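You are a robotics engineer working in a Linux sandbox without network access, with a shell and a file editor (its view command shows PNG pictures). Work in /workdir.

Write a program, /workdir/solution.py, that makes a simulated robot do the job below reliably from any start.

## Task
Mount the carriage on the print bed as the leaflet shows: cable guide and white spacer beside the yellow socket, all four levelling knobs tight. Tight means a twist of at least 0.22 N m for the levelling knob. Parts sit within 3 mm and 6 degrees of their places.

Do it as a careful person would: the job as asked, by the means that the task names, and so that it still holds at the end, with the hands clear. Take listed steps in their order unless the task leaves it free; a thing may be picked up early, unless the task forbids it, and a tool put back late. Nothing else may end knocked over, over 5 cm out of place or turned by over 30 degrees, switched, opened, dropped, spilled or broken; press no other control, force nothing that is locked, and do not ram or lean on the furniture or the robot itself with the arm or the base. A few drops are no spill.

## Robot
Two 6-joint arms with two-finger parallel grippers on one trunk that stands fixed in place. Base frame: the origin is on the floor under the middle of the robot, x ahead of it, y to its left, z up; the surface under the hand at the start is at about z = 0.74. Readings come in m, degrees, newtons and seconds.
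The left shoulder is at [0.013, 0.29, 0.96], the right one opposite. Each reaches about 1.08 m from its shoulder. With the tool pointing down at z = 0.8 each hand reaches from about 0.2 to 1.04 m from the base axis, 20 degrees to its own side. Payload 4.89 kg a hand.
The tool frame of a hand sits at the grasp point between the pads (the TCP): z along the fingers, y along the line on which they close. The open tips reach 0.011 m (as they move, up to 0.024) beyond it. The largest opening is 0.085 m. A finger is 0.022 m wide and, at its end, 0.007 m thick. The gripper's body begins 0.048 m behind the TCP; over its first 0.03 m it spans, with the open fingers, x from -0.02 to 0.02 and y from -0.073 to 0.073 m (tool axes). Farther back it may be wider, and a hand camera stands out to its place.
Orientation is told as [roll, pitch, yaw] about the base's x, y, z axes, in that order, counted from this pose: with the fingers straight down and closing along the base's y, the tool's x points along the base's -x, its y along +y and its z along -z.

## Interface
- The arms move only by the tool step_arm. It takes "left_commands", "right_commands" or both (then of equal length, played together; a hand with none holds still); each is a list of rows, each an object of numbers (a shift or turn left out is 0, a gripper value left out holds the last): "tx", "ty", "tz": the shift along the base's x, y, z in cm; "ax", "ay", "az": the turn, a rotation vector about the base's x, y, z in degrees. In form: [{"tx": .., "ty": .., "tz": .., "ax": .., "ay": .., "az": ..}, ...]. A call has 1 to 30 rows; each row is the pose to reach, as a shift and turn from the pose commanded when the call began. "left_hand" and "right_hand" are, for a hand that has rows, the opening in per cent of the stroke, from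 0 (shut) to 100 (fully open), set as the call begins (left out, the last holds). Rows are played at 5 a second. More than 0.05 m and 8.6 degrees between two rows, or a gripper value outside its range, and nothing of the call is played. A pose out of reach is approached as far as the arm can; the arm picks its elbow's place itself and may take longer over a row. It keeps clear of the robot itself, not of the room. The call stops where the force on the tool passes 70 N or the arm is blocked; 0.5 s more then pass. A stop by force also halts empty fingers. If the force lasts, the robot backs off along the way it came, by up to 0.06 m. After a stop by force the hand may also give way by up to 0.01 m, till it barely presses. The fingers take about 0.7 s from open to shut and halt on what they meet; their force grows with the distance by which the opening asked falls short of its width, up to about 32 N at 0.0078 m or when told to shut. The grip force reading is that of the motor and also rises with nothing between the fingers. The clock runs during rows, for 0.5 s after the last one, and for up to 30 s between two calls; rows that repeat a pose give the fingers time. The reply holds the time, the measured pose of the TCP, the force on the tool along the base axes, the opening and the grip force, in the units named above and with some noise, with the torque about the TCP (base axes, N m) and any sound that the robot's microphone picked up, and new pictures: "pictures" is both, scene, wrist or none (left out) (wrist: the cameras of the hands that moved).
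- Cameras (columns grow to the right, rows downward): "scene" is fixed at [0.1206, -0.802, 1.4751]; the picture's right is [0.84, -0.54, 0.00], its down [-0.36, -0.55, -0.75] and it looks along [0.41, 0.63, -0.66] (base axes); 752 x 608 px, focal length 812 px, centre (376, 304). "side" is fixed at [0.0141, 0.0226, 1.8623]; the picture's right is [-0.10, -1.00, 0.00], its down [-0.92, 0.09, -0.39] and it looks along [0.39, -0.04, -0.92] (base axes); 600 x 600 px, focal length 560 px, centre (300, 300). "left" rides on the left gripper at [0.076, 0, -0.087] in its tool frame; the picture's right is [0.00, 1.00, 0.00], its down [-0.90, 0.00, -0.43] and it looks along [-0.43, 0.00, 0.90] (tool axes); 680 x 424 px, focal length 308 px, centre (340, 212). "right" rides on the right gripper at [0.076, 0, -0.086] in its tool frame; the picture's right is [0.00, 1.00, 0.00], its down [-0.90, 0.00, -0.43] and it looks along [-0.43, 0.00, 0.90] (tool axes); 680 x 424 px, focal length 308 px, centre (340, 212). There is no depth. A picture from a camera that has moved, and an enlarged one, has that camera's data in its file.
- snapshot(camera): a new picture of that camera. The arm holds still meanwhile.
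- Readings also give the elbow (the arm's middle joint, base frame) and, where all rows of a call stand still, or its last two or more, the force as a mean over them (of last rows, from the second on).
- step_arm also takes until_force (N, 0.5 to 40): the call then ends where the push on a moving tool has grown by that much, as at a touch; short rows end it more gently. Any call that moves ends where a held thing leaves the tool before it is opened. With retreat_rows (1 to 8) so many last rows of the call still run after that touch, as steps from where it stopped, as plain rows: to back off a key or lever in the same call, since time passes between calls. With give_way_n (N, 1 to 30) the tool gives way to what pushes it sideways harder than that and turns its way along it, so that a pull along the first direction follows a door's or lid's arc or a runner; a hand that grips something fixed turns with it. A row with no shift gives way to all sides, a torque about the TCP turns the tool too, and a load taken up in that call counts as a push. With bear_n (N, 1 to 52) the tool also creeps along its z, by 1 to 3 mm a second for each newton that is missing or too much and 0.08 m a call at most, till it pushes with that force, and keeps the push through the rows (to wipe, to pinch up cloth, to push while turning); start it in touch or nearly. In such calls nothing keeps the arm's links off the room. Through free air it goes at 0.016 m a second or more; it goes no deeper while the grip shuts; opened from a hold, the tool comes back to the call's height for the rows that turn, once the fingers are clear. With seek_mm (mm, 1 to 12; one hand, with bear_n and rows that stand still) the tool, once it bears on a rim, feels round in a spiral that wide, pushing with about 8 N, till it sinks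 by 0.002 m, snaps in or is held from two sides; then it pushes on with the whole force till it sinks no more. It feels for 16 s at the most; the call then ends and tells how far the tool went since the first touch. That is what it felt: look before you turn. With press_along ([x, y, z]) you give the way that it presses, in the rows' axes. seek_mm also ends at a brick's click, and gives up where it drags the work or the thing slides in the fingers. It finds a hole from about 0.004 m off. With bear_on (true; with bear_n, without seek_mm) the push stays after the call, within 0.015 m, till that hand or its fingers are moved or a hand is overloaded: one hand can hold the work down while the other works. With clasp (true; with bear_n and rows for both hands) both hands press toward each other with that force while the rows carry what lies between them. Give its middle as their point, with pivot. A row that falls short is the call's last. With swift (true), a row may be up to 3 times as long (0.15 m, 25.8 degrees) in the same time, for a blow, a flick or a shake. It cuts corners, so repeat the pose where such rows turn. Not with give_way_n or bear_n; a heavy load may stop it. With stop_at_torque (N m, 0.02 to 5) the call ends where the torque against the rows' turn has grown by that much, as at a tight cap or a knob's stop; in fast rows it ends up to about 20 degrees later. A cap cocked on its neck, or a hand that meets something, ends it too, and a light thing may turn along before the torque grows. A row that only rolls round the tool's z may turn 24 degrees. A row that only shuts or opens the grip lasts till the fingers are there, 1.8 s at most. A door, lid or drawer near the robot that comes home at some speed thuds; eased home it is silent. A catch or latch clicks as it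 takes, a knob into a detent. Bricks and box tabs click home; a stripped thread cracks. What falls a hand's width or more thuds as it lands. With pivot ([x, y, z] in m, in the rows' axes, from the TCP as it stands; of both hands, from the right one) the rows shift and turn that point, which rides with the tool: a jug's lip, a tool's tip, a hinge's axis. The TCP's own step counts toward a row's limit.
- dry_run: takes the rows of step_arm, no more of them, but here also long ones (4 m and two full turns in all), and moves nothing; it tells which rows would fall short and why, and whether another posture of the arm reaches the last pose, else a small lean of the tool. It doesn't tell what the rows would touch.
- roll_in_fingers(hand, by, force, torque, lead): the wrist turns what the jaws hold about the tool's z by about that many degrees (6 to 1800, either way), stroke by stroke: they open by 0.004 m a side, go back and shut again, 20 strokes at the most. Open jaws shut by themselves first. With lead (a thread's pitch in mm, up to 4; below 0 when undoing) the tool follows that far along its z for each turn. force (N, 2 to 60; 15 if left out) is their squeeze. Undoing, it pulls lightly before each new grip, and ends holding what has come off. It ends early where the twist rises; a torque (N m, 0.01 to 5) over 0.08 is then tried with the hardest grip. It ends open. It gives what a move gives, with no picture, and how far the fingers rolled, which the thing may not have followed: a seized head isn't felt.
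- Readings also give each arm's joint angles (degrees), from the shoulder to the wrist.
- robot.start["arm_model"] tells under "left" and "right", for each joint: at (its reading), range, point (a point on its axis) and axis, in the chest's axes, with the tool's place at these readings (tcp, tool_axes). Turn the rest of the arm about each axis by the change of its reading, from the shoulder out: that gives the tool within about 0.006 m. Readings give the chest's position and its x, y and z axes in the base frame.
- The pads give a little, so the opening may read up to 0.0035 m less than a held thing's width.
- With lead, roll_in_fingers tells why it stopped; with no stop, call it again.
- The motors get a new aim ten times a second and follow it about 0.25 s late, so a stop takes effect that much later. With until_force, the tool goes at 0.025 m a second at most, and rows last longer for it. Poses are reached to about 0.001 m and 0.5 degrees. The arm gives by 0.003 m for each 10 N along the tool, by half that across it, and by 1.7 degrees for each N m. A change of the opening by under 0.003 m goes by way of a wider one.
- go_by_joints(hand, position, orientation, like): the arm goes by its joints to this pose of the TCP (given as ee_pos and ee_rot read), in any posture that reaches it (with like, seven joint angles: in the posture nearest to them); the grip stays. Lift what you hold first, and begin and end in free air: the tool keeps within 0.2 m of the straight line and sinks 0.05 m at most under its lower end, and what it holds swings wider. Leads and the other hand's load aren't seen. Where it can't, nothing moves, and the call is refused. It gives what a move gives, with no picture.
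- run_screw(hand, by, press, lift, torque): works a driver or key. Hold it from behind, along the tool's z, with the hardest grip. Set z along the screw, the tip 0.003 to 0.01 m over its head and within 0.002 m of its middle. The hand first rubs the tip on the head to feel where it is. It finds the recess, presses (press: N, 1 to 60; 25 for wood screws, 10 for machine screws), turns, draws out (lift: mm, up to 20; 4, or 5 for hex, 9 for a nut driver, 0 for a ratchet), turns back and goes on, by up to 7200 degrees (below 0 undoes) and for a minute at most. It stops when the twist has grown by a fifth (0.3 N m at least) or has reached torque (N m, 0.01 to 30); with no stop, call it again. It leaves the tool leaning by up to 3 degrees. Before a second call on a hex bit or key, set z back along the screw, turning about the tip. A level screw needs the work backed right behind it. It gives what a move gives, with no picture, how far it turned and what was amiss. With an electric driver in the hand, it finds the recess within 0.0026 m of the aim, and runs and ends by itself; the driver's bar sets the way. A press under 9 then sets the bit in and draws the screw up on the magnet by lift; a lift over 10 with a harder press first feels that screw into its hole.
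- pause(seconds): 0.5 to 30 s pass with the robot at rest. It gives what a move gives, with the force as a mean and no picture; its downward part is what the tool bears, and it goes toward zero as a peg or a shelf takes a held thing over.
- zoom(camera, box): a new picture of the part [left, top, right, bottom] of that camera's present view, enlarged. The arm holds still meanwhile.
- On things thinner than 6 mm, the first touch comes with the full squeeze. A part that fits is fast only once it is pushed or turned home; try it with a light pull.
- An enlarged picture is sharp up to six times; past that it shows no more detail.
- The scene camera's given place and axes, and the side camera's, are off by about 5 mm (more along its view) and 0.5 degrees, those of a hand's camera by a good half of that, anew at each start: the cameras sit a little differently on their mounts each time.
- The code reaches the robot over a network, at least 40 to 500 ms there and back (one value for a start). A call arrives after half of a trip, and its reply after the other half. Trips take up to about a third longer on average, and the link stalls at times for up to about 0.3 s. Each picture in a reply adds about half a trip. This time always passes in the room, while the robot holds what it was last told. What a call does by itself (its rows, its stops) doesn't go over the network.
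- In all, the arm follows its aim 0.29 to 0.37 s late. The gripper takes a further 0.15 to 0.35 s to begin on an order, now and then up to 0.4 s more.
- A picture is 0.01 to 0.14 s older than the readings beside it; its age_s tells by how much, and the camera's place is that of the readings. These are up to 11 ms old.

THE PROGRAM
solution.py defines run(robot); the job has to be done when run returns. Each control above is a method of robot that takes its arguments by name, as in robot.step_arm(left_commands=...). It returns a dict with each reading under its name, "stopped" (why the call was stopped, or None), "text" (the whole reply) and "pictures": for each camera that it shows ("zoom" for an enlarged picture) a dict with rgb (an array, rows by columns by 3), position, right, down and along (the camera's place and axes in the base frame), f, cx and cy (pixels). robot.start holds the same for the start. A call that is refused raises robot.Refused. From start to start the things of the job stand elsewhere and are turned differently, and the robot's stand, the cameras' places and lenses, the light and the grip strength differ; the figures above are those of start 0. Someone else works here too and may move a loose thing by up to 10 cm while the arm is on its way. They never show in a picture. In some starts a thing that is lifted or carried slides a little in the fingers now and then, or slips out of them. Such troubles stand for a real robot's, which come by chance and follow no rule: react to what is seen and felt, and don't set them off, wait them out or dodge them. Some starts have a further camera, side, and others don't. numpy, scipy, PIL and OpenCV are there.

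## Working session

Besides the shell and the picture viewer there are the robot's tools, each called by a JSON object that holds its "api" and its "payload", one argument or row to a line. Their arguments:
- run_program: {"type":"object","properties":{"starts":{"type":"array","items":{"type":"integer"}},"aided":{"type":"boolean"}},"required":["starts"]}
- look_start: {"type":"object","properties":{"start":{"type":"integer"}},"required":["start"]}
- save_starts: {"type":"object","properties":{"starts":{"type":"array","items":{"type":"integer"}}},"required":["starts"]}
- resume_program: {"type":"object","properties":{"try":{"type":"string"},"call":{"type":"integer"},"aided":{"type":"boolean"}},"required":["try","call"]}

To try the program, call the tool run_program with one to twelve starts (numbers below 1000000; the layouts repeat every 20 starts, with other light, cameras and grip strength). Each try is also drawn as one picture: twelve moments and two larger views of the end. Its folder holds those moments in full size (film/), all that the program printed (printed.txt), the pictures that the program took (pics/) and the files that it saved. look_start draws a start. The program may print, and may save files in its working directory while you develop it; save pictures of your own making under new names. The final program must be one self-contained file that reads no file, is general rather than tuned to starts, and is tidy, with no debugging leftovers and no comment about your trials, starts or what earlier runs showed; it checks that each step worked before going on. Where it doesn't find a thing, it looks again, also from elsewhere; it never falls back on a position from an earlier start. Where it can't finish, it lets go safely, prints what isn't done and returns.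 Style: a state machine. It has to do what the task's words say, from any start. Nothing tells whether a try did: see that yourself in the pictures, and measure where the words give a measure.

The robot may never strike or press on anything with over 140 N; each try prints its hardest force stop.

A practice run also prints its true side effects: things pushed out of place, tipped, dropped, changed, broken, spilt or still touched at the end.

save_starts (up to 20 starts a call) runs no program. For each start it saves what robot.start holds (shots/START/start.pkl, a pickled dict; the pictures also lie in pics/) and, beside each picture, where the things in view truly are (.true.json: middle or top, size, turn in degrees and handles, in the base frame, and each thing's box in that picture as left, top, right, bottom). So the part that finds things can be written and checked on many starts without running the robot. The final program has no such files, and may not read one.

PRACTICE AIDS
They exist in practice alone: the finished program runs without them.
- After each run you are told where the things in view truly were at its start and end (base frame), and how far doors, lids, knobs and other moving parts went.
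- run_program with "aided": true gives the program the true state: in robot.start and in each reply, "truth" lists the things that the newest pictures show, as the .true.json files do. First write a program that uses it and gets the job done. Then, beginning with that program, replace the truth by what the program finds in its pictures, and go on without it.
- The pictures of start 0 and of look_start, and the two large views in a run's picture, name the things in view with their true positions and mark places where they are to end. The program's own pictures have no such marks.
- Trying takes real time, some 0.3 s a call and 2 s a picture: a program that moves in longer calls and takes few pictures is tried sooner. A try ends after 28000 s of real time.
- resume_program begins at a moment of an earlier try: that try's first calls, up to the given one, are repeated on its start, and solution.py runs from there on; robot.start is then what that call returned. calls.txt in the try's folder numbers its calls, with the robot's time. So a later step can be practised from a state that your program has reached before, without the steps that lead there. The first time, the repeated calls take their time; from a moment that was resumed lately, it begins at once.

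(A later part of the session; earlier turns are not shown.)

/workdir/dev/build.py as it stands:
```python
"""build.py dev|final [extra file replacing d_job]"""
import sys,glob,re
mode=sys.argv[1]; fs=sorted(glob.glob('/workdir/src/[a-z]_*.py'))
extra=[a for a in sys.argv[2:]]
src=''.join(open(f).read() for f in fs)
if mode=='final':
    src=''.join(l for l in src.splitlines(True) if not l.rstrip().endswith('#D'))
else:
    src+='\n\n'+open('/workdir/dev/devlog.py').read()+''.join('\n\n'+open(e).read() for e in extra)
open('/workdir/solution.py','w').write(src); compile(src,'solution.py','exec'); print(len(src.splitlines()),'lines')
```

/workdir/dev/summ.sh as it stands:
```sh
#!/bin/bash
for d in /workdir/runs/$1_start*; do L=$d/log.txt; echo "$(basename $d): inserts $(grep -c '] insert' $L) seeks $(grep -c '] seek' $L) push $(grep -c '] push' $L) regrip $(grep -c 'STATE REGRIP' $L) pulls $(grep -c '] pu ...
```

{"api": "run_program", "payload": {
  "starts": [102,103,106,107,109,110,112,114,115,116,118,111],
  "aided": true
}}

```text
start 102: the program ran to its end; ended at 1284 s after 525 calls; force stops 0; side effects: none; picture: runs/024_start102/film.png
truly, at the start (base frame, m): heated print bed middle [0.635, 0.073, 0.761], turned -95.0 degrees; cable guide middle [0.709, -0.295, 0.751], turned -133.0 degrees; short spacer middle [0.684, -0.348, 0.747], turned 149.0 degrees; tall spacer middle [0.796, -0.095, 0.749], turned 127.0 degrees; tall spacer middle [0.734, -0.238, 0.753], turned -97.0 degrees; tall spacer middle [0.581, -0.287, 0.753], turned -88.0 degrees; bed carriage middle [0.653, 0.379, 0.755], turned -94.0 degrees; levelling knob middle [0.551, -0.139, 0.751], turned 151.0 degrees; levelling knob middle [0.548, -0.237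, 0.751], turned 76.0 degrees; levelling knob middle [0.647, -0.121, 0.751], turned -79.0 degrees; levelling knob middle [0.61, -0.224, 0.751], turned 164.0 degrees; print bed fittings tray middle [0.648, -0.215, 0.746], turned -88.0 degrees; print bed parts tray middle [0.653, 0.379, 0.746], turned -94.0 degrees; print bed leaflet middle [0.976, 0.026, 0.873], turned -84.0 degrees
truly, at the end (base frame, m): heated print bed middle [0.634, 0.07, 0.761], turned -96.0 degrees; cable guide middle [0.732, 0.141, 0.754], turned -95.0 degrees; short spacer middle [0.721, 0.142, 0.757], turned 73.0 degrees; tall spacer middle [0.705, -0.018, 0.756], turned 120.0 degrees; tall spacer middle [0.562, 0.157, 0.756], turned -104.0 degrees; tall spacer middle [0.546, -0.002, 0.756], turned -94.0 degrees; bed carriage middle [0.634, 0.069, 0.776], turned -96.0 degrees; levelling knob middle [0.547, -0.002, 0.776], turned 72.0 degrees; levelling knob middle [0.562, 0.157, 0.776], turned 6.0 degrees; levelling knob middle [0.722, 0.141, 0.776], turned 169.0 degrees; levelling knob middle [0.706, -0.018, 0.776], turned 53.0 degrees
The carriage is mounted and all four knobs are tight.

start 103: the program ran to its end; ended at 1385 s after 549 calls; force stops 0; side effects: none; picture: runs/024_start103/film.png
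truly, at the start (base frame, m): heated print bed middle [0.397, 0.171, 0.761], turned -96.0 degrees; cable guide middle [0.512, -0.187, 0.751], turned -99.0 degrees; short spacer middle [0.299, -0.302, 0.747], turned -148.0 degrees; tall spacer middle [0.509, -0.073, 0.753], turned 101.0 degrees; tall spacer middle [0.555, -0.129, 0.749], turned 159.0 degrees; tall spacer middle [0.373, -0.331, 0.749], turned 3.0 degrees; bed carriage middle [0.419, 0.481, 0.755], turned -99.0 degrees; levelling knob middle [0.329, -0.035, 0.751], turned -170.0 degrees; levelling knob middle [0.319, -0.156, 0.751], turned -76.0 degrees; levelling knob middle [0.448, -0.063, 0.751], turned 146.0 degrees; levelling knob middle [0.426, -0.132, 0.751], turned -90.0 degrees; print bed leaflet middle [0.693, 0.068, 0.873], turned -87.0 degrees; print bed parts tray middle [0.419, 0.481, 0.746], turned -99.0 degrees; print bed fittings tray middle [0.421, -0.137, 0.746], turned -90.0 degrees
truly, at the end (base frame, m): heated print bed middle [0.396, 0.163, 0.761], turned -97.0 degrees; cable guide middle [0.496, 0.231, 0.754], turned -97.0 degrees; short spacer middle [0.485, 0.232, 0.757], turned -162.0 degrees; tall spacer middle [0.464, 0.074, 0.756], turned 95.0 degrees; tall spacer middle [0.326, 0.254, 0.756], turned 152.0 degrees; tall spacer middle [0.305, 0.094, 0.756], turned -2.0 degrees; bed carriage middle [0.395, 0.163, 0.776], turned -97.0 degrees; levelling knob middle [0.306, 0.094, 0.776], turned 103.0 degrees; levelling knob middle [0.326, 0.253, 0.776], turned -124.0 degrees; levelling knob middle [0.485, 0.233, 0.776], turned 88.0 degrees; levelling knob middle [0.465, 0.074, 0.776], turned 156.0 degrees; print bed parts tray middle [0.419, 0.481, 0.746], turned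 -99.0 degrees
Trouble in GRASP: the levelling knob is not where it was
The carriage is mounted and all four knobs are tight.

start 106: the program ran to its end; ended at 1063 s after 512 calls; force stops 0; side effects: none; picture: runs/024_start106/film.png
truly, at the start (base frame, m): heated print bed middle [0.65, 0.042, 0.761], turned -75.0 degrees; cable guide middle [0.757, -0.342, 0.751], turned -79.0 degrees; short spacer middle [0.583, -0.371, 0.747], turned -179.0 degrees; tall spacer middle [0.741, -0.178, 0.753], turned 87.0 degrees; tall spacer middle [0.782, -0.25, 0.753], turned -178.0 degrees; tall spacer middle [0.533, -0.318, 0.749], turned -77.0 degrees; bed carriage middle [0.664, 0.391, 0.755], turned -157.0 degrees; levelling knob middle [0.576, -0.139, 0.751], turned -172.0 degrees; levelling knob middle [0.601, -0.232, 0.751], turned -90.0 degrees; levelling knob middle [0.634, -0.16, 0.751], turned 97.0 degrees; levelling knob middle [0.676, -0.232, 0.751], turned -90.0 degrees; print bed parts tray middle [0.674, 0.381, 0.746], turned -78.0 degrees; print bed fittings tray middle [0.671, -0.237, 0.746], turned -90.0 degrees; print bed leaflet middle [0.958, -0.029, 0.873], turned -104.0 degrees
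truly, at the end (base frame, m): heated print bed middle [0.648, 0.041, 0.761], turned -76.0 degrees; cable guide middle [0.717, 0.142, 0.754], turned -76.0 degrees; short spacer middle [0.706, 0.138, 0.757], turned 119.0 degrees; tall spacer middle [0.745, -0.016, 0.756], turned 85.0 degrees; tall spacer middle [0.59, -0.056, 0.756], turned -156.0 degrees; tall spacer middle [0.551, 0.1, 0.756], turned -75.0 degrees; bed carriage middle [0.648, 0.041, 0.776], turned -76.0 degrees; levelling knob middle [0.706, 0.138, 0.776], turned 90.0 degrees; levelling knob middle [0.551, 0.099, 0.776], turned -150.0 degrees; levelling knob middle [0.59, -0.056, 0.776], turned 22.0 degrees; levelling knob middle [0.746, -0.017, 0.776], turned -177.0 degrees
The carriage is mounted and all four knobs are tight.

start 107: the program ran to its end; ended at 1075 s after 518 calls; force stops 0; side effects: none; picture: runs/024_start107/film.png
truly, at the start (base frame, m): heated print bed middle [0.398, 0.083, 0.761], turned -1.0 degrees; cable guide middle [0.65, -0.317, 0.747], turned 53.0 degrees; short spacer middle [0.407, -0.299, 0.751], turned -25.0 degrees; tall spacer middle [0.464, -0.116, 0.753], turned -5.0 degrees; tall spacer middle [0.652, -0.129, 0.749], turned -46.0 degrees; tall spacer middle [0.319, -0.241, 0.753], turned -54.0 degrees; bed carriage middle [0.43, 0.428, 0.755], turned -93.0 degrees; levelling knob middle [0.348, -0.096, 0.751], turned -150.0 degrees; levelling knob middle [0.351, -0.182, 0.751], turned -90.0 degrees; levelling knob middle [0.41, -0.097, 0.751], turned 87.0 degrees; levelling knob middle [0.414, -0.203, 0.751], turned 79.0 degrees; print bed leaflet middle [0.725, 0.116, 0.873], turned -90.0 degrees; print bed parts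 tray middle [0.43, 0.428, 0.746], turned -93.0 degrees; print bed fittings tray middle [0.421, -0.187, 0.746], turned -90.0 degrees
truly, at the end (base frame, m): heated print bed middle [0.397, 0.08, 0.761], turned -2.0 degrees; cable guide middle [0.32, 0.174, 0.754], turned -2.0 degrees; short spacer middle [0.32, 0.163, 0.757], turned 171.0 degrees; tall spacer middle [0.479, 0.159, 0.756], turned -8.0 degrees; tall spacer middle [0.474, -0.002, 0.756], turned -52.0 degrees; tall spacer middle [0.315, 0.003, 0.756], turned -57.0 degrees; bed carriage middle [0.397, 0.08, 0.776], turned 178.0 degrees; levelling knob middle [0.32, 0.163, 0.776], turned 67.0 degrees; levelling knob middle [0.48, 0.158, 0.776], turned -154.0 degrees; levelling knob middle [0.475, -0.002, 0.776], turned 3.0 degrees; levelling knob middle [0.315, 0.003, 0.776], turned 14.0 degrees; print bed parts tray middle [0.43, 0.428, 0.746], turned -93.0 degrees
The carriage is mounted and all four knobs are tight.

start 109: the program ran to its end; ended at 1167 s after 525 calls; force stops 0; side effects: none; picture: runs/024_start109/film.png
truly, at the start (base frame, m): heated print bed middle [0.394, 0.135, 0.761], turned -95.0 degrees; cable guide middle [0.517, -0.24, 0.751], turned 85.0 degrees; short spacer middle [0.506, -0.313, 0.747], turned -89.0 degrees; tall spacer middle [0.574, -0.086, 0.749], turned 99.0 degrees; tall spacer middle [0.503, -0.138, 0.753], turned 113.0 degrees; tall spacer middle [0.392, -0.248, 0.753], turned -125.0 degrees; bed carriage middle [0.389, 0.412, 0.755], turned -91.0 degrees; levelling knob middle [0.321, -0.077, 0.751], turned 82.0 degrees; levelling knob middle [0.351, -0.132, 0.751], turned -90.0 degrees; levelling knob middle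 [0.483, -0.062, 0.751], turned -44.0 degrees; levelling knob middle [0.413, -0.149, 0.751], turned -163.0 degrees; print bed leaflet middle [0.707, 0.262, 0.873], turned -76.0 degrees; print bed fittings tray middle [0.421, -0.137, 0.746], turned -90.0 degrees; print bed parts tray middle [0.389, 0.412, 0.746], turned -91.0 degrees
truly, at the end (base frame, m): heated print bed middle [0.389, 0.13, 0.761], turned -98.0 degrees; cable guide middle [0.491, 0.198, 0.754], turned -96.0 degrees; short spacer middle [0.479, 0.2, 0.757], turned -96.0 degrees; tall spacer middle [0.458, 0.04, 0.756], turned 94.0 degrees; tall spacer middle [0.321, 0.219, 0.756], turned 105.0 degrees; tall spacer middle [0.299, 0.061, 0.756], turned -131.0 degrees; bed carriage middle [0.39, 0.131, 0.776], turned -98.0 degrees; levelling knob middle [0.3, 0.061, 0.776], turned -10.0 degrees; levelling knob middle [0.321, 0.22, 0.776], turned -159.0 degrees; levelling knob middle [0.479, 0.199, 0.776], turned -101.0 degrees; levelling knob middle [0.458, 0.04, 0.776], turned 84.0 degrees; print bed parts tray middle [0.389, 0.412, 0.746], turned -91.0 degrees
The carriage is mounted and all four knobs are tight.

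start 110: the program ran to its end; ended at 1118 s after 552 calls; force stops 0; side effects: none; picture: runs/024_start110/film.png
truly, at the start (base frame, m): heated print bed middle [0.392, 0.066, 0.761], turned 92.0 degrees; cable guide middle [0.566, -0.387, 0.747], turned 41.0 degrees; short spacer middle [0.413, -0.237, 0.751], turned 1.0 degrees; tall spacer middle [0.463, -0.15, 0.753], turned -30.0 degrees; tall spacer middle [0.563, -0.212, 0.749], turned 155.0 degrees; tall spacer middle [0.248, -0.424, 0.749], turned -166.0 degrees; bed carriage middle [0.367, 0.382, 0.755], turned -78.0 degrees; levelling knob middle [0.281, -0.142, 0.751], turned -89.0 degrees; levelling knob middle [0.282, -0.212, 0.751], turned -89.0 degrees; levelling knob middle [0.356, -0.141, 0.751], turned -89.0 degrees; levelling knob middle [0.352, -0.195, 0.751], turned 7.0 degrees; print bed leaflet middle [0.635, 0.102, 0.873], turned -91.0 degrees; print bed fittings tray middle [0.352, -0.216, 0.746], turned -89.0 degrees
truly, at the end (base frame, m): heated print bed middle [0.39, 0.059, 0.761], turned 92.0 degrees; cable guide middle [0.301, -0.023, 0.754], turned 90.0 degrees; short spacer middle [0.312, -0.022, 0.757], turned 2.0 degrees; tall spacer middle [0.308, 0.137, 0.756], turned -24.0 degrees; tall spacer middle [0.472, -0.019, 0.756], turned 159.0 degrees; tall spacer middle [0.468, 0.142, 0.756], turned 168.0 degrees; bed carriage middle [0.39, 0.06, 0.776], turned -89.0 degrees; levelling knob middle [0.312, -0.023, 0.776], turned 165.0 degrees; levelling knob middle [0.472, -0.019, 0.776], turned 157.0 degrees; levelling knob middle [0.468, 0.141, 0.776], turned -104.0 degrees; levelling knob middle [0.308, 0.137, 0.776], turned -42.0 degrees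; print bed parts tray middle [0.367, 0.382, 0.746], turned -78.0 degrees
Trouble in GRASP: the cable guide is not where it was
The carriage is mounted and all four knobs are tight.

start 112: the program ran to its end; ended at 1149 s after 529 calls; force stops 0; side effects: none; picture: runs/024_start112/film.png
truly, at the start (base frame, m): heated print bed middle [0.61, 0.081, 0.761], turned -84.0 degrees; cable guide middle [0.704, -0.28, 0.751], turned 141.0 degrees; short spacer middle [0.682, -0.389, 0.747], turned 51.0 degrees; tall spacer middle [0.709, -0.154, 0.753], turned -143.0 degrees; tall spacer middle [0.771, -0.204, 0.747], turned 89.0 degrees; tall spacer middle [0.543, -0.242, 0.753], turned 92.0 degrees; bed carriage middle [0.639, 0.36, 0.755], turned -95.0 degrees; levelling knob middle [0.551, -0.112, 0.751], turned -90.0 degrees; levelling knob middle [0.551, -0.182, 0.751], turned -90.0 degrees; levelling knob middle [0.626, -0.112, 0.751], turned -90.0 degrees; levelling knob middle [0.628, -0.207, 0.751], turned -24.0 degrees; print bed fittings tray middle [0.621, -0.187, 0.746], turned -90.0 degrees; print bed parts tray middle [0.639, 0.36, 0.746], turned -95.0 degrees
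truly, at the end (base frame, m): heated print bed middle [0.606, 0.075, 0.761], turned -86.0 degrees; cable guide middle [0.691, 0.162, 0.754], turned -84.0 degrees; short spacer middle [0.68, 0.161, 0.757], turned 56.0 degrees; tall spacer middle [0.691, 0.001, 0.756], turned -141.0 degrees; tall spacer middle [0.531, -0.01, 0.756], turned 162.0 degrees; tall spacer middle [0.52, 0.15, 0.756], turned 95.0 degrees; bed carriage middle [0.606, 0.076, 0.776], turned -86.0 degrees; levelling knob middle [0.532, -0.01, 0.776], turned -171.0 degrees; levelling knob middle [0.521, 0.149, 0.776], turned -147.0 degrees; levelling knob middle [0.68, 0.16, 0.776], turned -138.0 degrees; levelling knob middle [0.691, 0.001, 0.776], turned -118.0 degrees
The carriage is mounted and all four knobs are tight.

start 114: the program ran to its end; ended at 1141 s after 545 calls; force stops 0; side effects: none; picture: runs/024_start114/film.png
truly, at the start (base frame, m): heated print bed middle [0.4, -0.003, 0.761], turned 12.0 degrees; cable guide middle [0.493, -0.357, 0.751], turned -90.0 degrees; short spacer middle [0.419, -0.425, 0.747], turned -17.0 degrees; tall spacer middle [0.573, -0.248, 0.749], turned 54.0 degrees; tall spacer middle [0.521, -0.299, 0.753], turned 152.0 degrees; tall spacer middle [0.376, -0.389, 0.753], turned 162.0 degrees; bed carriage middle [0.415, 0.293, 0.755], turned -100.0 degrees; levelling knob middle [0.355, -0.189, 0.751], turned 77.0 degrees; levelling knob middle [0.351, -0.282, 0.751], turned -90.0 degrees; levelling knob middle [0.475, -0.192, 0.751], turned 98.0 degrees; levelling knob middle [0.426, -0.282, 0.751], turned -90.0 degrees; print bed leaflet middle [0.727, -0.037, 0.873], turned -98.0 degrees; print bed fittings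 tray middle [0.421, -0.287, 0.746], turned -90.0 degrees; print bed parts tray middle [0.415, 0.293, 0.746], turned -100.0 degrees
truly, at the end (base frame, m): heated print bed middle [0.399, -0.004, 0.761], turned 11.0 degrees; cable guide middle [0.303, 0.07, 0.754], turned 11.0 degrees; short spacer middle [0.305, 0.058, 0.757], turned -9.0 degrees; tall spacer middle [0.462, 0.09, 0.756], turned 52.0 degrees; tall spacer middle [0.335, -0.098, 0.756], turned 150.0 degrees; tall spacer middle [0.494, -0.067, 0.756], turned 153.0 degrees; bed carriage middle [0.399, -0.003, 0.776], turned -169.0 degrees; levelling knob middle [0.305, 0.059, 0.776], turned -69.0 degrees; levelling knob middle [0.336, -0.098, 0.776], turned -154.0 degrees; levelling knob middle [0.493, -0.067, 0.776], turned 14.0 degrees; levelling knob middle [0.462, 0.09, 0.776], turned -138.0 degrees
The carriage is mounted and all four knobs are tight.

start 115: the program ran to its end; ended at 1184 s after 531 calls; force stops 0; side effects: none; picture: runs/024_start115/film.png
truly, at the start (base frame, m): heated print bed middle [0.382, 0.1, 0.761], turned 82.0 degrees; cable guide middle [0.552, -0.336, 0.747], turned 45.0 degrees; short spacer middle [0.423, -0.294, 0.751], turned 166.0 degrees; tall spacer middle [0.485, -0.107, 0.753], turned -34.0 degrees; tall spacer middle [0.441, -0.237, 0.753], turned -38.0 degrees; tall spacer middle [0.452, -0.39, 0.749], turned -146.0 degrees; bed carriage middle [0.363, 0.421, 0.755], turned -95.0 degrees; levelling knob middle [0.271, -0.092, 0.751], turned -31.0 degrees; levelling knob middle [0.301, -0.182, 0.751], turned -90.0 degrees; levelling knob middle [0.409, -0.087, 0.751], turned -104.0 degrees; levelling knob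 middle [0.378, -0.241, 0.751], turned 49.0 degrees; print bed leaflet middle [0.666, 0.026, 0.873], turned -103.0 degrees; print bed fittings tray middle [0.371, -0.187, 0.746], turned -90.0 degrees
truly, at the end (base frame, m): heated print bed middle [0.381, 0.096, 0.761], turned 81.0 degrees; cable guide middle [0.278, 0.033, 0.754], turned 79.0 degrees; short spacer middle [0.288, 0.031, 0.757], turned -121.0 degrees; tall spacer middle [0.315, 0.189, 0.756], turned -27.0 degrees; tall spacer middle [0.446, 0.005, 0.756], turned -31.0 degrees; tall spacer middle [0.472, 0.162, 0.756], turned -142.0 degrees; bed carriage middle [0.381, 0.095, 0.776], turned -99.0 degrees; levelling knob middle [0.289, 0.03, 0.776], turned -122.0 degrees; levelling knob middle [0.315, 0.188, 0.776], turned -132.0 degrees; levelling knob middle [0.473, 0.162, 0.776], turned -173.0 degrees; levelling knob middle [0.446, 0.004, 0.776], turned 35.0 degrees; print bed parts tray middle [0.363, 0.421, 0.746], turned -95.0 degrees
The carriage is mounted and all four knobs are tight.

start 116: the program ran to its end; ended at 1150 s after 531 calls; force stops 0; side effects: none; picture: runs/024_start116/film.png
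truly, at the start (base frame, m): heated print bed middle [0.648, 0.092, 0.761], turned -88.0 degrees; cable guide middle [0.592, -0.395, 0.747], turned -72.0 degrees; short spacer middle [0.628, -0.326, 0.747], turned -170.0 degrees; tall spacer middle [0.633, -0.062, 0.753], turned -168.0 degrees; tall spacer middle [0.663, -0.163, 0.753], turned 123.0 degrees; tall spacer middle [0.504, -0.323, 0.749], turned -22.0 degrees; bed carriage middle [0.589, 0.368, 0.755], turned -85.0 degrees; levelling knob middle [0.532, -0.106, 0.751], turned 104.0 degrees; levelling knob middle [0.52, -0.177, 0.751], turned -85.0 degrees; levelling knob middle [0.589, -0.101, 0.751], turned -85.0 degrees; levelling knob middle [0.594, -0.171, 0.751], turned -85.0 degrees; print bed leaflet middle [0.912, 0.119, 0.873], turned -98.0 degrees; print bed fittings tray middle [0.59, -0.176, 0.746], turned -85.0 degrees; print bed parts tray middle [0.589, 0.368, 0.746], turned -85.0 degrees
truly, at the end (base frame, m): heated print bed middle [0.646, 0.087, 0.761], turned -88.0 degrees; cable guide middle [0.734, 0.17, 0.754], turned -87.0 degrees; short spacer middle [0.723, 0.17, 0.757], turned -163.0 degrees; tall spacer middle [0.728, 0.01, 0.756], turned -167.0 degrees; tall spacer middle [0.563, 0.165, 0.756], turned 119.0 degrees; tall spacer middle [0.568, 0.005, 0.756], turned -21.0 degrees; bed carriage middle [0.646, 0.087, 0.776], turned -88.0 degrees; levelling knob middle [0.569, 0.005, 0.776], turned 22.0 degrees; levelling knob middle [0.563, 0.165, 0.776], turned -147.0 degrees; levelling knob middle [0.723, 0.17, 0.776], turned -137.0 degrees; levelling knob middle [0.728, 0.01, 0.776], turned 172.0 degrees
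The carriage is mounted and all four knobs are tight.

start 118: the program ran to its end; ended at 1193 s after 529 calls; force stops 0; side effects: none; picture: runs/024_start118/film.png
truly, at the start (base frame, m): heated print bed middle [0.369, 0.004, 0.761], turned -106.0 degrees; cable guide middle [0.476, -0.39, 0.751], turned -166.0 degrees; short spacer middle [0.397, -0.412, 0.751], turned -170.0 degrees; tall spacer middle [0.455, -0.189, 0.753], turned 36.0 degrees; tall spacer middle [0.474, -0.323, 0.753], turned 102.0 degrees; tall spacer middle [0.348, -0.392, 0.753], turned -86.0 degrees; bed carriage middle [0.355, 0.308, 0.755], turned -77.0 degrees; levelling knob middle [0.3, -0.242, 0.751], turned -84.0 degrees; levelling knob middle [0.307, -0.311, 0.751], turned -84.0 degrees; levelling knob middle [0.358, -0.211, 0.751], turned 165.0 degrees; levelling knob middle [0.381, -0.304, 0.751], turned -84.0 degrees; print bed leaflet middle [0.638, -0.066, 0.873], turned -87.0 degrees
truly, at the end (base frame, m): heated print bed middle [0.368, 0.003, 0.761], turned -106.0 degrees; cable guide middle [0.478, 0.054, 0.754], turned -106.0 degrees; short spacer middle [0.467, 0.058, 0.757], turned -112.0 degrees; tall spacer middle [0.421, -0.096, 0.756], turned 7.0 degrees; tall spacer middle [0.313, 0.102, 0.756], turned 107.0 degrees; tall spacer middle [0.268, -0.052, 0.756], turned -57.0 degrees; bed carriage middle [0.368, 0.003, 0.776], turned -107.0 degrees; levelling knob middle [0.268, -0.051, 0.776], turned -163.0 degrees; levelling knob middle [0.314, 0.102, 0.776], turned -150.0 degrees; levelling knob middle [0.467, 0.057, 0.776], turned 50.0 degrees; levelling knob middle [0.422, -0.097, 0.776], turned 156.0 degrees
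Trouble in GRASP: the orange spacer is not where it was
The carriage is mounted and all four knobs are tight.

start 111: the program ran to its end; ended at 1144 s after 566 calls; force stops 0; side effects: none; picture: runs/024_start111/film.png
truly, at the start (base frame, m): heated print bed middle [0.654, 0.067, 0.761], turned -95.0 degrees; cable guide middle [0.743, -0.307, 0.751], turned -90.0 degrees; short spacer middle [0.714, -0.371, 0.747], turned 35.0 degrees; tall spacer middle [0.753, -0.094, 0.749], turned -61.0 degrees; tall spacer middle [0.81, -0.274, 0.749], turned 64.0 degrees; tall spacer middle [0.608, -0.35, 0.753], turned -16.0 degrees; bed carriage middle [0.633, 0.341, 0.755], turned -90.0 degrees; levelling knob middle [0.603, -0.137, 0.751], turned -130.0 degrees; levelling knob middle [0.601, -0.232, 0.751], turned -90.0 degrees; levelling knob middle [0.704, -0.182, 0.751], turned -161.0 degrees; levelling knob middle [0.689, -0.256, 0.751], turned 160.0 degrees; print bed fittings tray middle [0.671, -0.237, 0.746], turned -90.0 degrees; print bed parts tray middle [0.633, 0.341, 0.746], turned -90.0 degrees; print bed leaflet middle [0.967, 0.058, 0.873], turned -80.0 degrees
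truly, at the end (base frame, m): heated print bed middle [0.649, 0.066, 0.761], turned -96.0 degrees; cable guide middle [0.748, 0.137, 0.754], turned -95.0 degrees; short spacer middle [0.736, 0.138, 0.757], turned -50.0 degrees; tall spacer middle [0.721, -0.022, 0.756], turned -70.0 degrees; tall spacer middle [0.577, 0.153, 0.756], turned 59.0 degrees; tall spacer middle [0.562, -0.007, 0.756], turned -27.0 degrees; bed carriage middle [0.648, 0.066, 0.776], turned -96.0 degrees; levelling knob middle [0.736, 0.137, 0.776], turned 95.0 degrees; levelling knob middle [0.577, 0.153, 0.776], turned -174.0 degrees; levelling knob middle [0.561, -0.006, 0.776], turned 112.0 degrees; levelling knob middle [0.721, -0.022, 0.776], turned 48.0 degrees
Trouble in GRASP: the cable guide is not where it was
The carriage is mounted and all four knobs are tight.
```

```bash
cd /workdir; dev/summ.sh 024 | cut -c1-120; cat dev/exp021.py
```

```text
024_start102: inserts 10 seeks 1 push 0 regrip 0 pulls 4 minplace 0.32 minstill 0.37 stops 0 
024_start103: inserts 10 seeks 3 push 1 regrip 0 pulls 5 minplace 0.03 minstill 0.0 stops 0 [929] Trouble in GRASP: the 
024_start106: inserts 10 seeks 1 push 0 regrip 0 pulls 4 minplace 0.32 minstill 0.39 stops 0 
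024_start107: inserts 10 seeks 0 push 0 regrip 0 pulls 5 minplace 0.33 minstill 0.39 stops 0 
024_start109: inserts 10 seeks 4 push 0 regrip 0 pulls 5 minplace 0.32 minstill 0.34 stops 0 
024_start110: inserts 10 seeks 3 push 0 regrip 0 pulls 5 minplace 0.01 minstill 0.0 stops 0 [85] Trouble in GRASP: the c
024_start111: inserts 10 seeks 0 push 0 regrip 0 pulls 6 minplace -0.01 minstill -0.0 stops 0 [92] Trouble in GRASP: the
024_start112: inserts 10 seeks 4 push 0 regrip 0 pulls 5 minplace 0.3 minstill 0.37 stops 0 
024_start114: inserts 11 seeks 1 push 1 regrip 0 pulls 5 minplace 0.33 minstill 0.4 stops 0 
024_start115: inserts 10 seeks 5 push 0 regrip 0 pulls 5 minplace 0.3 minstill 0.35 stops 0 
024_start116: inserts 10 seeks 2 push 1 regrip 0 pulls 5 minplace 0.31 minstill 0.37 stops 0 
024_start118: inserts 10 seeks 1 push 0 regrip 0 pulls 4 minplace 0.0 minstill 0.03 stops 0 [211] Trouble in GRASP: the 
# practice only: let things fall during the carry
_carry = Job.carry
_R = []
_dropped = {}
def _dropping_carry(self):
    if not _R: _R.append(np.random.default_rng(int(abs(self.robot.start['left_ee_pos'][0] * 1e4) + abs(self.robot.start['right_ee_pos'][1] * 1e6))))
    rng, step, hand = _R[0], self.step, self.hand
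    if step not in _dropped:
        _dropped[step] = 2 if step.kind is THE_CARRIAGE else int(rng.random() < 0.22)
    if _dropped[step] and not self.misses and (plan := self.best_mount()):
        _dropped[step] -= 1
        route = route_to(self.scene, hand, over_stud(step, plan, OVER_STUDS))
        st = along([hand.stance, *route]); k = int(rng.integers(1, len(st)))
        if k > 30: hand.go(*st[:k - 20]); st = st[k - 20:]; k = 20
        hand.play(hand.steps_to(st[:k]))
        log('DROP', step, k, len(st), hand.stance)
        hand.play(hand.steps_to(st[k:k + 2] + [st[k:k + 2][-1]] * 3), hand.width + 8)
        hand.grip(0)
        hand.load = None
        raise Trouble('dropped, fingers at %.1f' % hand.width)
    return _carry(self)
Job.carry = _dropping_carry
```

```bash
cd /workdir; sed -e 's/2 if step.kind is THE_CARRIAGE else int(rng.random() < 0.22)/int(rng.random() < (0.6 if step.kind is THE_GUIDE else 0.25))/' -e 's/        hand.play(hand.steps_to(st\[k:k + 2\] + \[st\[k:k + 2\]\[-1\]\] \* 3), hand.width + 8)/        hand.play(hand.steps_to(st[k:k + 2] + [st[k:k + 2][-1]] * 3) if rng.random() < 0.5 else [STILL] * 4, hand.width + 8)/' dev/exp021.py > dev/exp025.py; diff dev/exp021.py dev/exp025.py | grep -c '^>'; cd dev; python build.py dev exp025.py
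```

```text
2
1698 lines
```

{"api": "run_program", "payload": {
  "starts": [1,13,16,17,4,8,18,14],
  "aided": true
}}

```text
start 1: the program ran to its end; ended at 702 s after 255 calls; force stops 0; side effects: none; picture: runs/025_start1/film.png
truly, at the start (base frame, m): heated print bed middle [0.412, 0.05, 0.761], turned 14.0 degrees; cable guide middle [0.351, -0.446, 0.747], turned -77.0 degrees; short spacer middle [0.451, -0.35, 0.751], turned -56.0 degrees; tall spacer middle [0.572, -0.149, 0.747], turned -88.0 degrees; tall spacer middle [0.481, -0.246, 0.753], turned 2.0 degrees; tall spacer middle [0.375, -0.374, 0.749], turned 115.0 degrees; bed carriage middle [0.428, 0.378, 0.755], turned -99.0 degrees; levelling knob middle [0.351, -0.162, 0.751], turned -90.0 degrees; levelling knob middle [0.353, -0.262, 0.751], turned -148.0 degrees; levelling knob middle [0.443, -0.146, 0.751], turned 151.0 degrees; levelling knob middle [0.426, -0.232, 0.751], turned -90.0 degrees; print bed leaflet middle [0.72, 0.041, 0.873], turned -87.0 degrees; print bed fittings tray middle [0.421, -0.237, 0.746], turned -90.0 degrees; print bed parts tray middle [0.428, 0.378, 0.746], turned -99.0 degrees
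truly, at the end (base frame, m): heated print bed middle [0.412, 0.05, 0.761], turned 14.0 degrees; cable guide middle [0.317, -0.06, 0.752], turned -13.0 degrees; short spacer middle [0.451, -0.35, 0.751], turned -56.0 degrees; tall spacer middle [0.572, -0.149, 0.747], turned -88.0 degrees; tall spacer middle [0.481, -0.246, 0.753], turned 2.0 degrees; tall spacer middle [0.375, -0.374, 0.749], turned 115.0 degrees; bed carriage middle [0.428, 0.378, 0.755], turned -99.0 degrees; levelling knob middle [0.351, -0.162, 0.751], turned -90.0 degrees; levelling knob middle [0.353, -0.262, 0.751], turned -148.0 degrees; levelling knob middle [0.443, -0.146, 0.751], turned 151.0 degrees; levelling knob middle [0.426, -0.232, 0.751], turned -90.0 degrees; print bed parts tray middle [0.428, 0.378, 0.746], turned -99.0 degrees
Trouble in CARRY: the part slipped out of the fingers
Trouble in GRASP: the cable guide is not where it was
Trouble in GRASP: the cable guide is not where it was
Trouble in GRASP: the cable guide is not where it was
Trouble in GRASP: the cable guide is not where it was
Trouble in GRASP: the cable guide is not where it was
Trouble in GRASP: there is no room to grip the cable guide
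Trouble in GRASP: the cable guide is not where it was
Trouble in GRASP: there is no room to grip the cable guide
Not done: the cable guide at (-80, 80) mm on the bed is not mounted; the white spacer at (-80, 80) mm on the bed is not mounted; the orange spacer at (80, 80) mm on the bed is not mounted; the orange spacer at (-80, -80) mm on the bed is not mounted; the orange spacer at (80, -80) mm on the bed is not mounted; the carriage at (0, 0) mm on the bed is not mounted; the levelling knob at (-80, 80) mm on the bed is not mounted; the levelling knob at (80, -80) mm on the bed is not mounted; the levelling knob at (80, 80) mm on the bed is not mounted; the levelling knob at (-80, -80) mm on the bed is not mounted

start 13: the program ran to its end; ended at 1255 s after 575 calls; force stops 0; side effects: none; picture: runs/025_start13/film.png
truly, at the start (base frame, m): heated print bed middle [0.348, 0.019, 0.761], turned -87.0 degrees; cable guide middle [0.506, -0.419, 0.747], turned -105.0 degrees; short spacer middle [0.37, -0.336, 0.751], turned -179.0 degrees; tall spacer middle [0.523, -0.208, 0.749], turned 172.0 degrees; tall spacer middle [0.458, -0.259, 0.753], turned 82.0 degrees; tall spacer middle [0.218, -0.285, 0.749], turned 81.0 degrees; bed carriage middle [0.362, 0.34, 0.755], turned -106.0 degrees; levelling knob middle [0.309, -0.143, 0.751], turned 171.0 degrees; levelling knob middle [0.3, -0.253, 0.751], turned -52.0 degrees; levelling knob middle [0.376, -0.162, 0.751], turned -90.0 degrees; levelling knob middle [0.376, -0.232, 0.751], turned -90.0 degrees; print bed leaflet middle [0.681, 0.007, 0.873], turned -100.0 degrees; print bed fittings tray middle [0.371, -0.237, 0.746], turned -90.0 degrees
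truly, at the end (base frame, m): heated print bed middle [0.346, 0.015, 0.761], turned -87.0 degrees; cable guide middle [0.433, 0.1, 0.754], turned -87.0 degrees; short spacer middle [0.421, 0.099, 0.757], turned 112.0 degrees; tall spacer middle [0.43, -0.06, 0.756], turned 173.0 degrees; tall spacer middle [0.27, -0.069, 0.756], turned 85.0 degrees; tall spacer middle [0.261, 0.091, 0.756], turned 84.0 degrees; bed carriage middle [0.345, 0.015, 0.776], turned -87.0 degrees; levelling knob middle [0.27, -0.069, 0.776], turned 87.0 degrees; levelling knob middle [0.262, 0.09, 0.776], turned -105.0 degrees; levelling knob middle [0.422, 0.099, 0.776], turned -139.0 degrees; levelling knob middle [0.43, -0.061, 0.776], turned 176.0 degrees; print bed parts tray middle [0.362, 0.34, 0.746], turned -106.0 degrees
Trouble in GRASP: the cable guide is not where it was
Trouble in CARRY: the part slipped out of the fingers
The carriage is mounted and all four knobs are tight.

start 16: the program ran to its end; ended at 2170 s after 1007 calls; force stops 0; side effects: none; picture: runs/025_start16/film.png
truly, at the start (base frame, m): heated print bed middle [0.648, 0.092, 0.761], turned -88.0 degrees; cable guide middle [0.592, -0.395, 0.747], turned -72.0 degrees; short spacer middle [0.628, -0.326, 0.747], turned -170.0 degrees; tall spacer middle [0.633, -0.062, 0.753], turned -168.0 degrees; tall spacer middle [0.663, -0.163, 0.753], turned 123.0 degrees; tall spacer middle [0.504, -0.323, 0.749], turned -22.0 degrees; bed carriage middle [0.589, 0.368, 0.755], turned -85.0 degrees; levelling knob middle [0.532, -0.106, 0.751], turned 104.0 degrees; levelling knob middle [0.52, -0.177, 0.751], turned -85.0 degrees; levelling knob middle [0.589, -0.101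, 0.751], turned -85.0 degrees; levelling knob middle [0.594, -0.171, 0.751], turned -85.0 degrees; print bed parts tray middle [0.589, 0.368, 0.746], turned -85.0 degrees; print bed fittings tray middle [0.59, -0.176, 0.746], turned -85.0 degrees; print bed leaflet middle [0.912, 0.119, 0.873], turned -98.0 degrees
truly, at the end (base frame, m): heated print bed middle [0.645, 0.087, 0.761], turned -89.0 degrees; cable guide middle [0.735, 0.169, 0.754], turned -88.0 degrees; short spacer middle [0.723, 0.168, 0.757], turned -116.0 degrees; tall spacer middle [0.726, 0.009, 0.756], turned -176.0 degrees; tall spacer middle [0.564, 0.166, 0.756], turned 119.0 degrees; tall spacer middle [0.566, 0.006, 0.756], turned 114.0 degrees; bed carriage middle [0.645, 0.088, 0.776], turned -89.0 degrees; levelling knob middle [0.566, 0.006, 0.776], turned 22.0 degrees; levelling knob middle [0.564, 0.166, 0.776], turned -151.0 degrees; levelling knob middle [0.724, 0.169, 0.776], turned 152.0 degrees; levelling knob middle [0.726, 0.009, 0.776], turned 171.0 degrees
Trouble in CARRY: the part slipped out of the fingers
Trouble in CARRY: the white spacer is not seen in the fingers
Trouble in CARRY: the part slipped out of the fingers
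Trouble in GRASP: the fingers met something beside the orange spacer
Trouble in CARRY: the part slipped out of the fingers
Trouble in INSERT: the orange spacer does not go onto its stud
Trouble in CARRY: the part slipped out of the fingers
Trouble in CARRY: the part slipped out of the fingers
Trouble in CARRY: the part slipped out of the fingers
Trouble in GRASP: the levelling knob is not where it was
Trouble in CARRY: the part slipped out of the fingers
The carriage is mounted and all four knobs are tight.

start 17: the program ran to its end; ended at 1289 s after 626 calls; force stops 0; side effects: none; picture: runs/025_start17/film.png
truly, at the start (base frame, m): heated print bed middle [0.439, 0.058, 0.761], turned 17.0 degrees; cable guide middle [0.506, -0.297, 0.751], turned -133.0 degrees; short spacer middle [0.403, -0.332, 0.751], turned 56.0 degrees; tall spacer middle [0.529, -0.134, 0.753], turned 166.0 degrees; tall spacer middle [0.508, -0.221, 0.753], turned -90.0 degrees; tall spacer middle [0.285, -0.36, 0.749], turned 165.0 degrees; bed carriage middle [0.416, 0.343, 0.755], turned -94.0 degrees; levelling knob middle [0.321, -0.165, 0.751], turned -165.0 degrees; levelling knob middle [0.353, -0.235, 0.751], turned -90.0 degrees; levelling knob middle [0.441, -0.138, 0.751], turned 128.0 degrees; levelling knob middle [0.413, -0.248, 0.751], turned -54.0 degrees; print bed leaflet middle [0.715, 0.113, 0.873], turned -96.0 degrees; print bed fittings tray middle [0.423, -0.24, 0.746], turned -90.0 degrees; print bed parts tray middle [0.416, 0.343, 0.746], turned -94.0 degrees
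truly, at the end (base frame, m): heated print bed middle [0.436, 0.054, 0.761], turned 16.0 degrees; cable guide middle [0.334, 0.121, 0.754], turned 16.0 degrees; short spacer middle [0.336, 0.11, 0.757], turned 162.0 degrees; tall spacer middle [0.49, 0.152, 0.756], turned 162.0 degrees; tall spacer middle [0.379, -0.044, 0.756], turned -90.0 degrees; tall spacer middle [0.534, -0.001, 0.756], turned 173.0 degrees; bed carriage middle [0.436, 0.054, 0.776], turned -165.0 degrees; levelling knob middle [0.534, -0.002, 0.776], turned 155.0 degrees; levelling knob middle [0.38, -0.044, 0.776], turned -144.0 degrees; levelling knob middle [0.337, 0.11, 0.776], turned -30.0 degrees; levelling knob middle [0.491, 0.153, 0.776], turned -97.0 degrees; print bed parts tray middle [0.416, 0.343, 0.746], turned -94.0 degrees
Trouble in CARRY: the part slipped out of the fingers
Trouble in CARRY: the part slipped out of the fingers
Trouble in CHECK: the levelling knob at (80, -80) mm on the bed is not in its place
The carriage is mounted and all four knobs are tight.

start 4: the program ran to its end; ended at 1369 s after 588 calls; force stops 0; side effects: none; picture: runs/025_start4/film.png
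truly, at the start (base frame, m): heated print bed middle [0.411, -0.06, 0.761], turned -89.0 degrees; cable guide middle [0.441, -0.526, 0.747], turned -84.0 degrees; short spacer middle [0.328, -0.532, 0.747], turned 75.0 degrees; tall spacer middle [0.508, -0.225, 0.749], turned -135.0 degrees; tall spacer middle [0.507, -0.357, 0.749], turned 107.0 degrees; tall spacer middle [0.235, -0.402, 0.749], turned -142.0 degrees; bed carriage middle [0.342, 0.25, 0.755], turned -94.0 degrees; levelling knob middle [0.306, -0.247, 0.751], turned -117.0 degrees; levelling knob middle [0.275, -0.314, 0.751], turned 90.0 degrees; levelling knob middle [0.378, -0.235, 0.751], turned 21.0 degrees; levelling knob middle [0.362, -0.349, 0.751], turned 76.0 degrees; print bed leaflet middle [0.66, 0.055, 0.873], turned -88.0 degrees; print bed fittings tray middle [0.371, -0.337, 0.746], turned -90.0 degrees
truly, at the end (base frame, m): heated print bed middle [0.406, -0.064, 0.761], turned -90.0 degrees; cable guide middle [0.498, 0.016, 0.754], turned -90.0 degrees; short spacer middle [0.486, 0.016, 0.757], turned 70.0 degrees; tall spacer middle [0.486, -0.144, 0.756], turned -135.0 degrees; tall spacer middle [0.326, 0.016, 0.756], turned 111.0 degrees; tall spacer middle [0.326, -0.144, 0.756], turned -144.0 degrees; bed carriage middle [0.407, -0.063, 0.776], turned -90.0 degrees; levelling knob middle [0.326, -0.143, 0.776], turned 166.0 degrees; levelling knob middle [0.327, 0.017, 0.776], turned 49.0 degrees; levelling knob middle [0.487, 0.016, 0.776], turned -113.0 degrees; levelling knob middle [0.486, -0.144, 0.776], turned -31.0 degrees; print bed fittings tray middle [0.371, -0.337, 0.746], turned -90.0 degrees
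Trouble in CARRY: the part slipped out of the fingers
Trouble in CARRY: the part slipped out of the fingers
The carriage is mounted and all four knobs are tight.

start 8: the program ran to its end; ended at 1241 s after 592 calls; force stops 0; side effects: none; picture: runs/025_start8/film.png
truly, at the start (base frame, m): heated print bed middle [0.389, 0.133, 0.761], turned -88.0 degrees; cable guide middle [0.521, -0.216, 0.751], turned 29.0 degrees; short spacer middle [0.561, -0.295, 0.747], turned -44.0 degrees; tall spacer middle [0.507, -0.077, 0.753], turned -143.0 degrees; tall spacer middle [0.622, -0.095, 0.749], turned 7.0 degrees; tall spacer middle [0.323, -0.217, 0.753], turned 154.0 degrees; bed carriage middle [0.394, 0.453, 0.755], turned -86.0 degrees; levelling knob middle [0.331, -0.054, 0.751], turned 50.0 degrees; levelling knob middle [0.351, -0.132, 0.751], turned -90.0 degrees; levelling knob middle [0.415, -0.109, 0.751], turned 93.0 degrees; levelling knob middle [0.433, -0.17, 0.751], turned -1.0 degrees; print bed leaflet middle [0.719, 0.227, 0.873], turned -85.0 degrees; print bed parts tray middle [0.394, 0.453, 0.746], turned -86.0 degrees; print bed fittings tray middle [0.421, -0.137, 0.746], turned -90.0 degrees
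truly, at the end (base frame, m): heated print bed middle [0.387, 0.128, 0.761], turned -89.0 degrees; cable guide middle [0.478, 0.21, 0.754], turned -89.0 degrees; short spacer middle [0.466, 0.209, 0.757], turned -43.0 degrees; tall spacer middle [0.468, 0.049, 0.756], turned -144.0 degrees; tall spacer middle [0.308, 0.048, 0.756], turned 10.0 degrees; tall spacer middle [0.307, 0.207, 0.756], turned 155.0 degrees; bed carriage middle [0.387, 0.127, 0.776], turned -89.0 degrees; levelling knob middle [0.466, 0.209, 0.776], turned 3.0 degrees; levelling knob middle [0.308, 0.047, 0.776], turned -164.0 degrees; levelling knob middle [0.468, 0.049, 0.776], turned -11.0 degrees; levelling knob middle [0.306, 0.207, 0.776], turned -56.0 degrees; print bed parts tray middle [0.394, 0.453, 0.746], turned -86.0 degrees
Trouble in CARRY: the part slipped out of the fingers
Trouble in CARRY: the part slipped out of the fingers
The carriage is mounted and all four knobs are tight.

start 18: the program ran to its end; ended at 1710 s after 798 calls; force stops 0; side effects: none; picture: runs/025_start18/film.png
truly, at the start (base frame, m): heated print bed middle [0.369, 0.004, 0.761], turned -106.0 degrees; cable guide middle [0.476, -0.391, 0.751], turned -166.0 degrees; short spacer middle [0.397, -0.412, 0.751], turned -170.0 degrees; tall spacer middle [0.455, -0.189, 0.753], turned 36.0 degrees; tall spacer middle [0.474, -0.323, 0.753], turned 102.0 degrees; tall spacer middle [0.348, -0.392, 0.753], turned -86.0 degrees; bed carriage middle [0.355, 0.308, 0.755], turned -77.0 degrees; levelling knob middle [0.3, -0.242, 0.751], turned -84.0 degrees; levelling knob middle [0.307, -0.311, 0.751], turned -84.0 degrees; levelling knob middle [0.358, -0.211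, 0.751], turned 165.0 degrees; levelling knob middle [0.381, -0.304, 0.751], turned -84.0 degrees; print bed leaflet middle [0.638, -0.066, 0.873], turned -87.0 degrees; print bed fittings tray middle [0.377, -0.31, 0.746], turned -84.0 degrees
truly, at the end (base frame, m): heated print bed middle [0.367, 0.004, 0.761], turned -106.0 degrees; cable guide middle [0.477, 0.055, 0.754], turned -107.0 degrees; short spacer middle [0.465, 0.059, 0.757], turned -112.0 degrees; tall spacer middle [0.421, -0.095, 0.756], turned 23.0 degrees; tall spacer middle [0.311, 0.103, 0.756], turned 116.0 degrees; tall spacer middle [0.267, -0.051, 0.756], turned -86.0 degrees; bed carriage middle [0.366, 0.004, 0.776], turned -106.0 degrees; levelling knob middle [0.268, -0.051, 0.776], turned -163.0 degrees; levelling knob middle [0.312, 0.066, 0.78], turned -85.0 degrees; levelling knob middle [0.466, 0.058, 0.776], turned 56.0 degrees; levelling knob middle [0.421, -0.095, 0.776], turned -168.0 degrees
Trouble in CARRY: the part slipped out of the fingers
Trouble in CARRY: the part slipped out of the fingers
Trouble in CARRY: the part slipped out of the fingers
Trouble in CARRY: the part slipped out of the fingers
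Trouble in GRASP: the levelling knob is not where it was
Trouble in GRASP: the levelling knob is not where it was
Trouble in GRASP: the levelling knob is not where it was
Trouble in GRASP: the levelling knob is not where it was
Trouble in GRASP: the levelling knob is not where it was
Trouble in GRASP: the levelling knob is not where it was
Trouble in GRASP: the levelling knob is not where it was
Trouble in GRASP: the levelling knob is not where it was
Not done: the levelling knob at (-80, -80) mm on the bed is not mounted

start 14: the program ran to its end; ended at 1391 s after 637 calls; force stops 0; side effects: none; picture: runs/025_start14/film.png
truly, at the start (base frame, m): heated print bed middle [0.4, -0.003, 0.761], turned 12.0 degrees; cable guide middle [0.493, -0.357, 0.751], turned -90.0 degrees; short spacer middle [0.419, -0.425, 0.747], turned -17.0 degrees; tall spacer middle [0.573, -0.248, 0.749], turned 54.0 degrees; tall spacer middle [0.521, -0.299, 0.753], turned 152.0 degrees; tall spacer middle [0.376, -0.389, 0.753], turned 162.0 degrees; bed carriage middle [0.415, 0.293, 0.755], turned -100.0 degrees; levelling knob middle [0.355, -0.189, 0.751], turned 77.0 degrees; levelling knob middle [0.351, -0.282, 0.751], turned -90.0 degrees; levelling knob middle [0.475, -0.192, 0.751], turned 98.0 degrees; levelling knob middle [0.426, -0.282, 0.751], turned -90.0 degrees; print bed fittings tray middle [0.421, -0.287, 0.746], turned -90.0 degrees; print bed leaflet middle [0.727, -0.037, 0.873], turned -98.0 degrees; print bed parts tray middle [0.415, 0.293, 0.746], turned -100.0 degrees
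truly, at the end (base frame, m): heated print bed middle [0.399, -0.009, 0.761], turned 9.0 degrees; cable guide middle [0.305, 0.068, 0.754], turned 7.0 degrees; short spacer middle [0.307, 0.056, 0.757], turned 76.0 degrees; tall spacer middle [0.491, -0.075, 0.756], turned 92.0 degrees; tall spacer middle [0.465, 0.082, 0.756], turned 150.0 degrees; tall spacer middle [0.333, -0.102, 0.756], turned 154.0 degrees; bed carriage middle [0.4, -0.009, 0.776], turned -171.0 degrees; levelling knob middle [0.307, 0.057, 0.776], turned -75.0 degrees; levelling knob middle [0.333, -0.101, 0.776], turned -166.0 degrees; levelling knob middle [0.491, -0.075, 0.776], turned 5.0 degrees; levelling knob middle [0.465, 0.083, 0.776], turned -134.0 degrees
Trouble in CARRY: the part slipped out of the fingers
Trouble in CARRY: the part slipped out of the fingers
Trouble in GRASP: the white spacer is not where it was
Trouble in CARRY: the part slipped out of the fingers
The carriage is mounted and all four knobs are tight.
```

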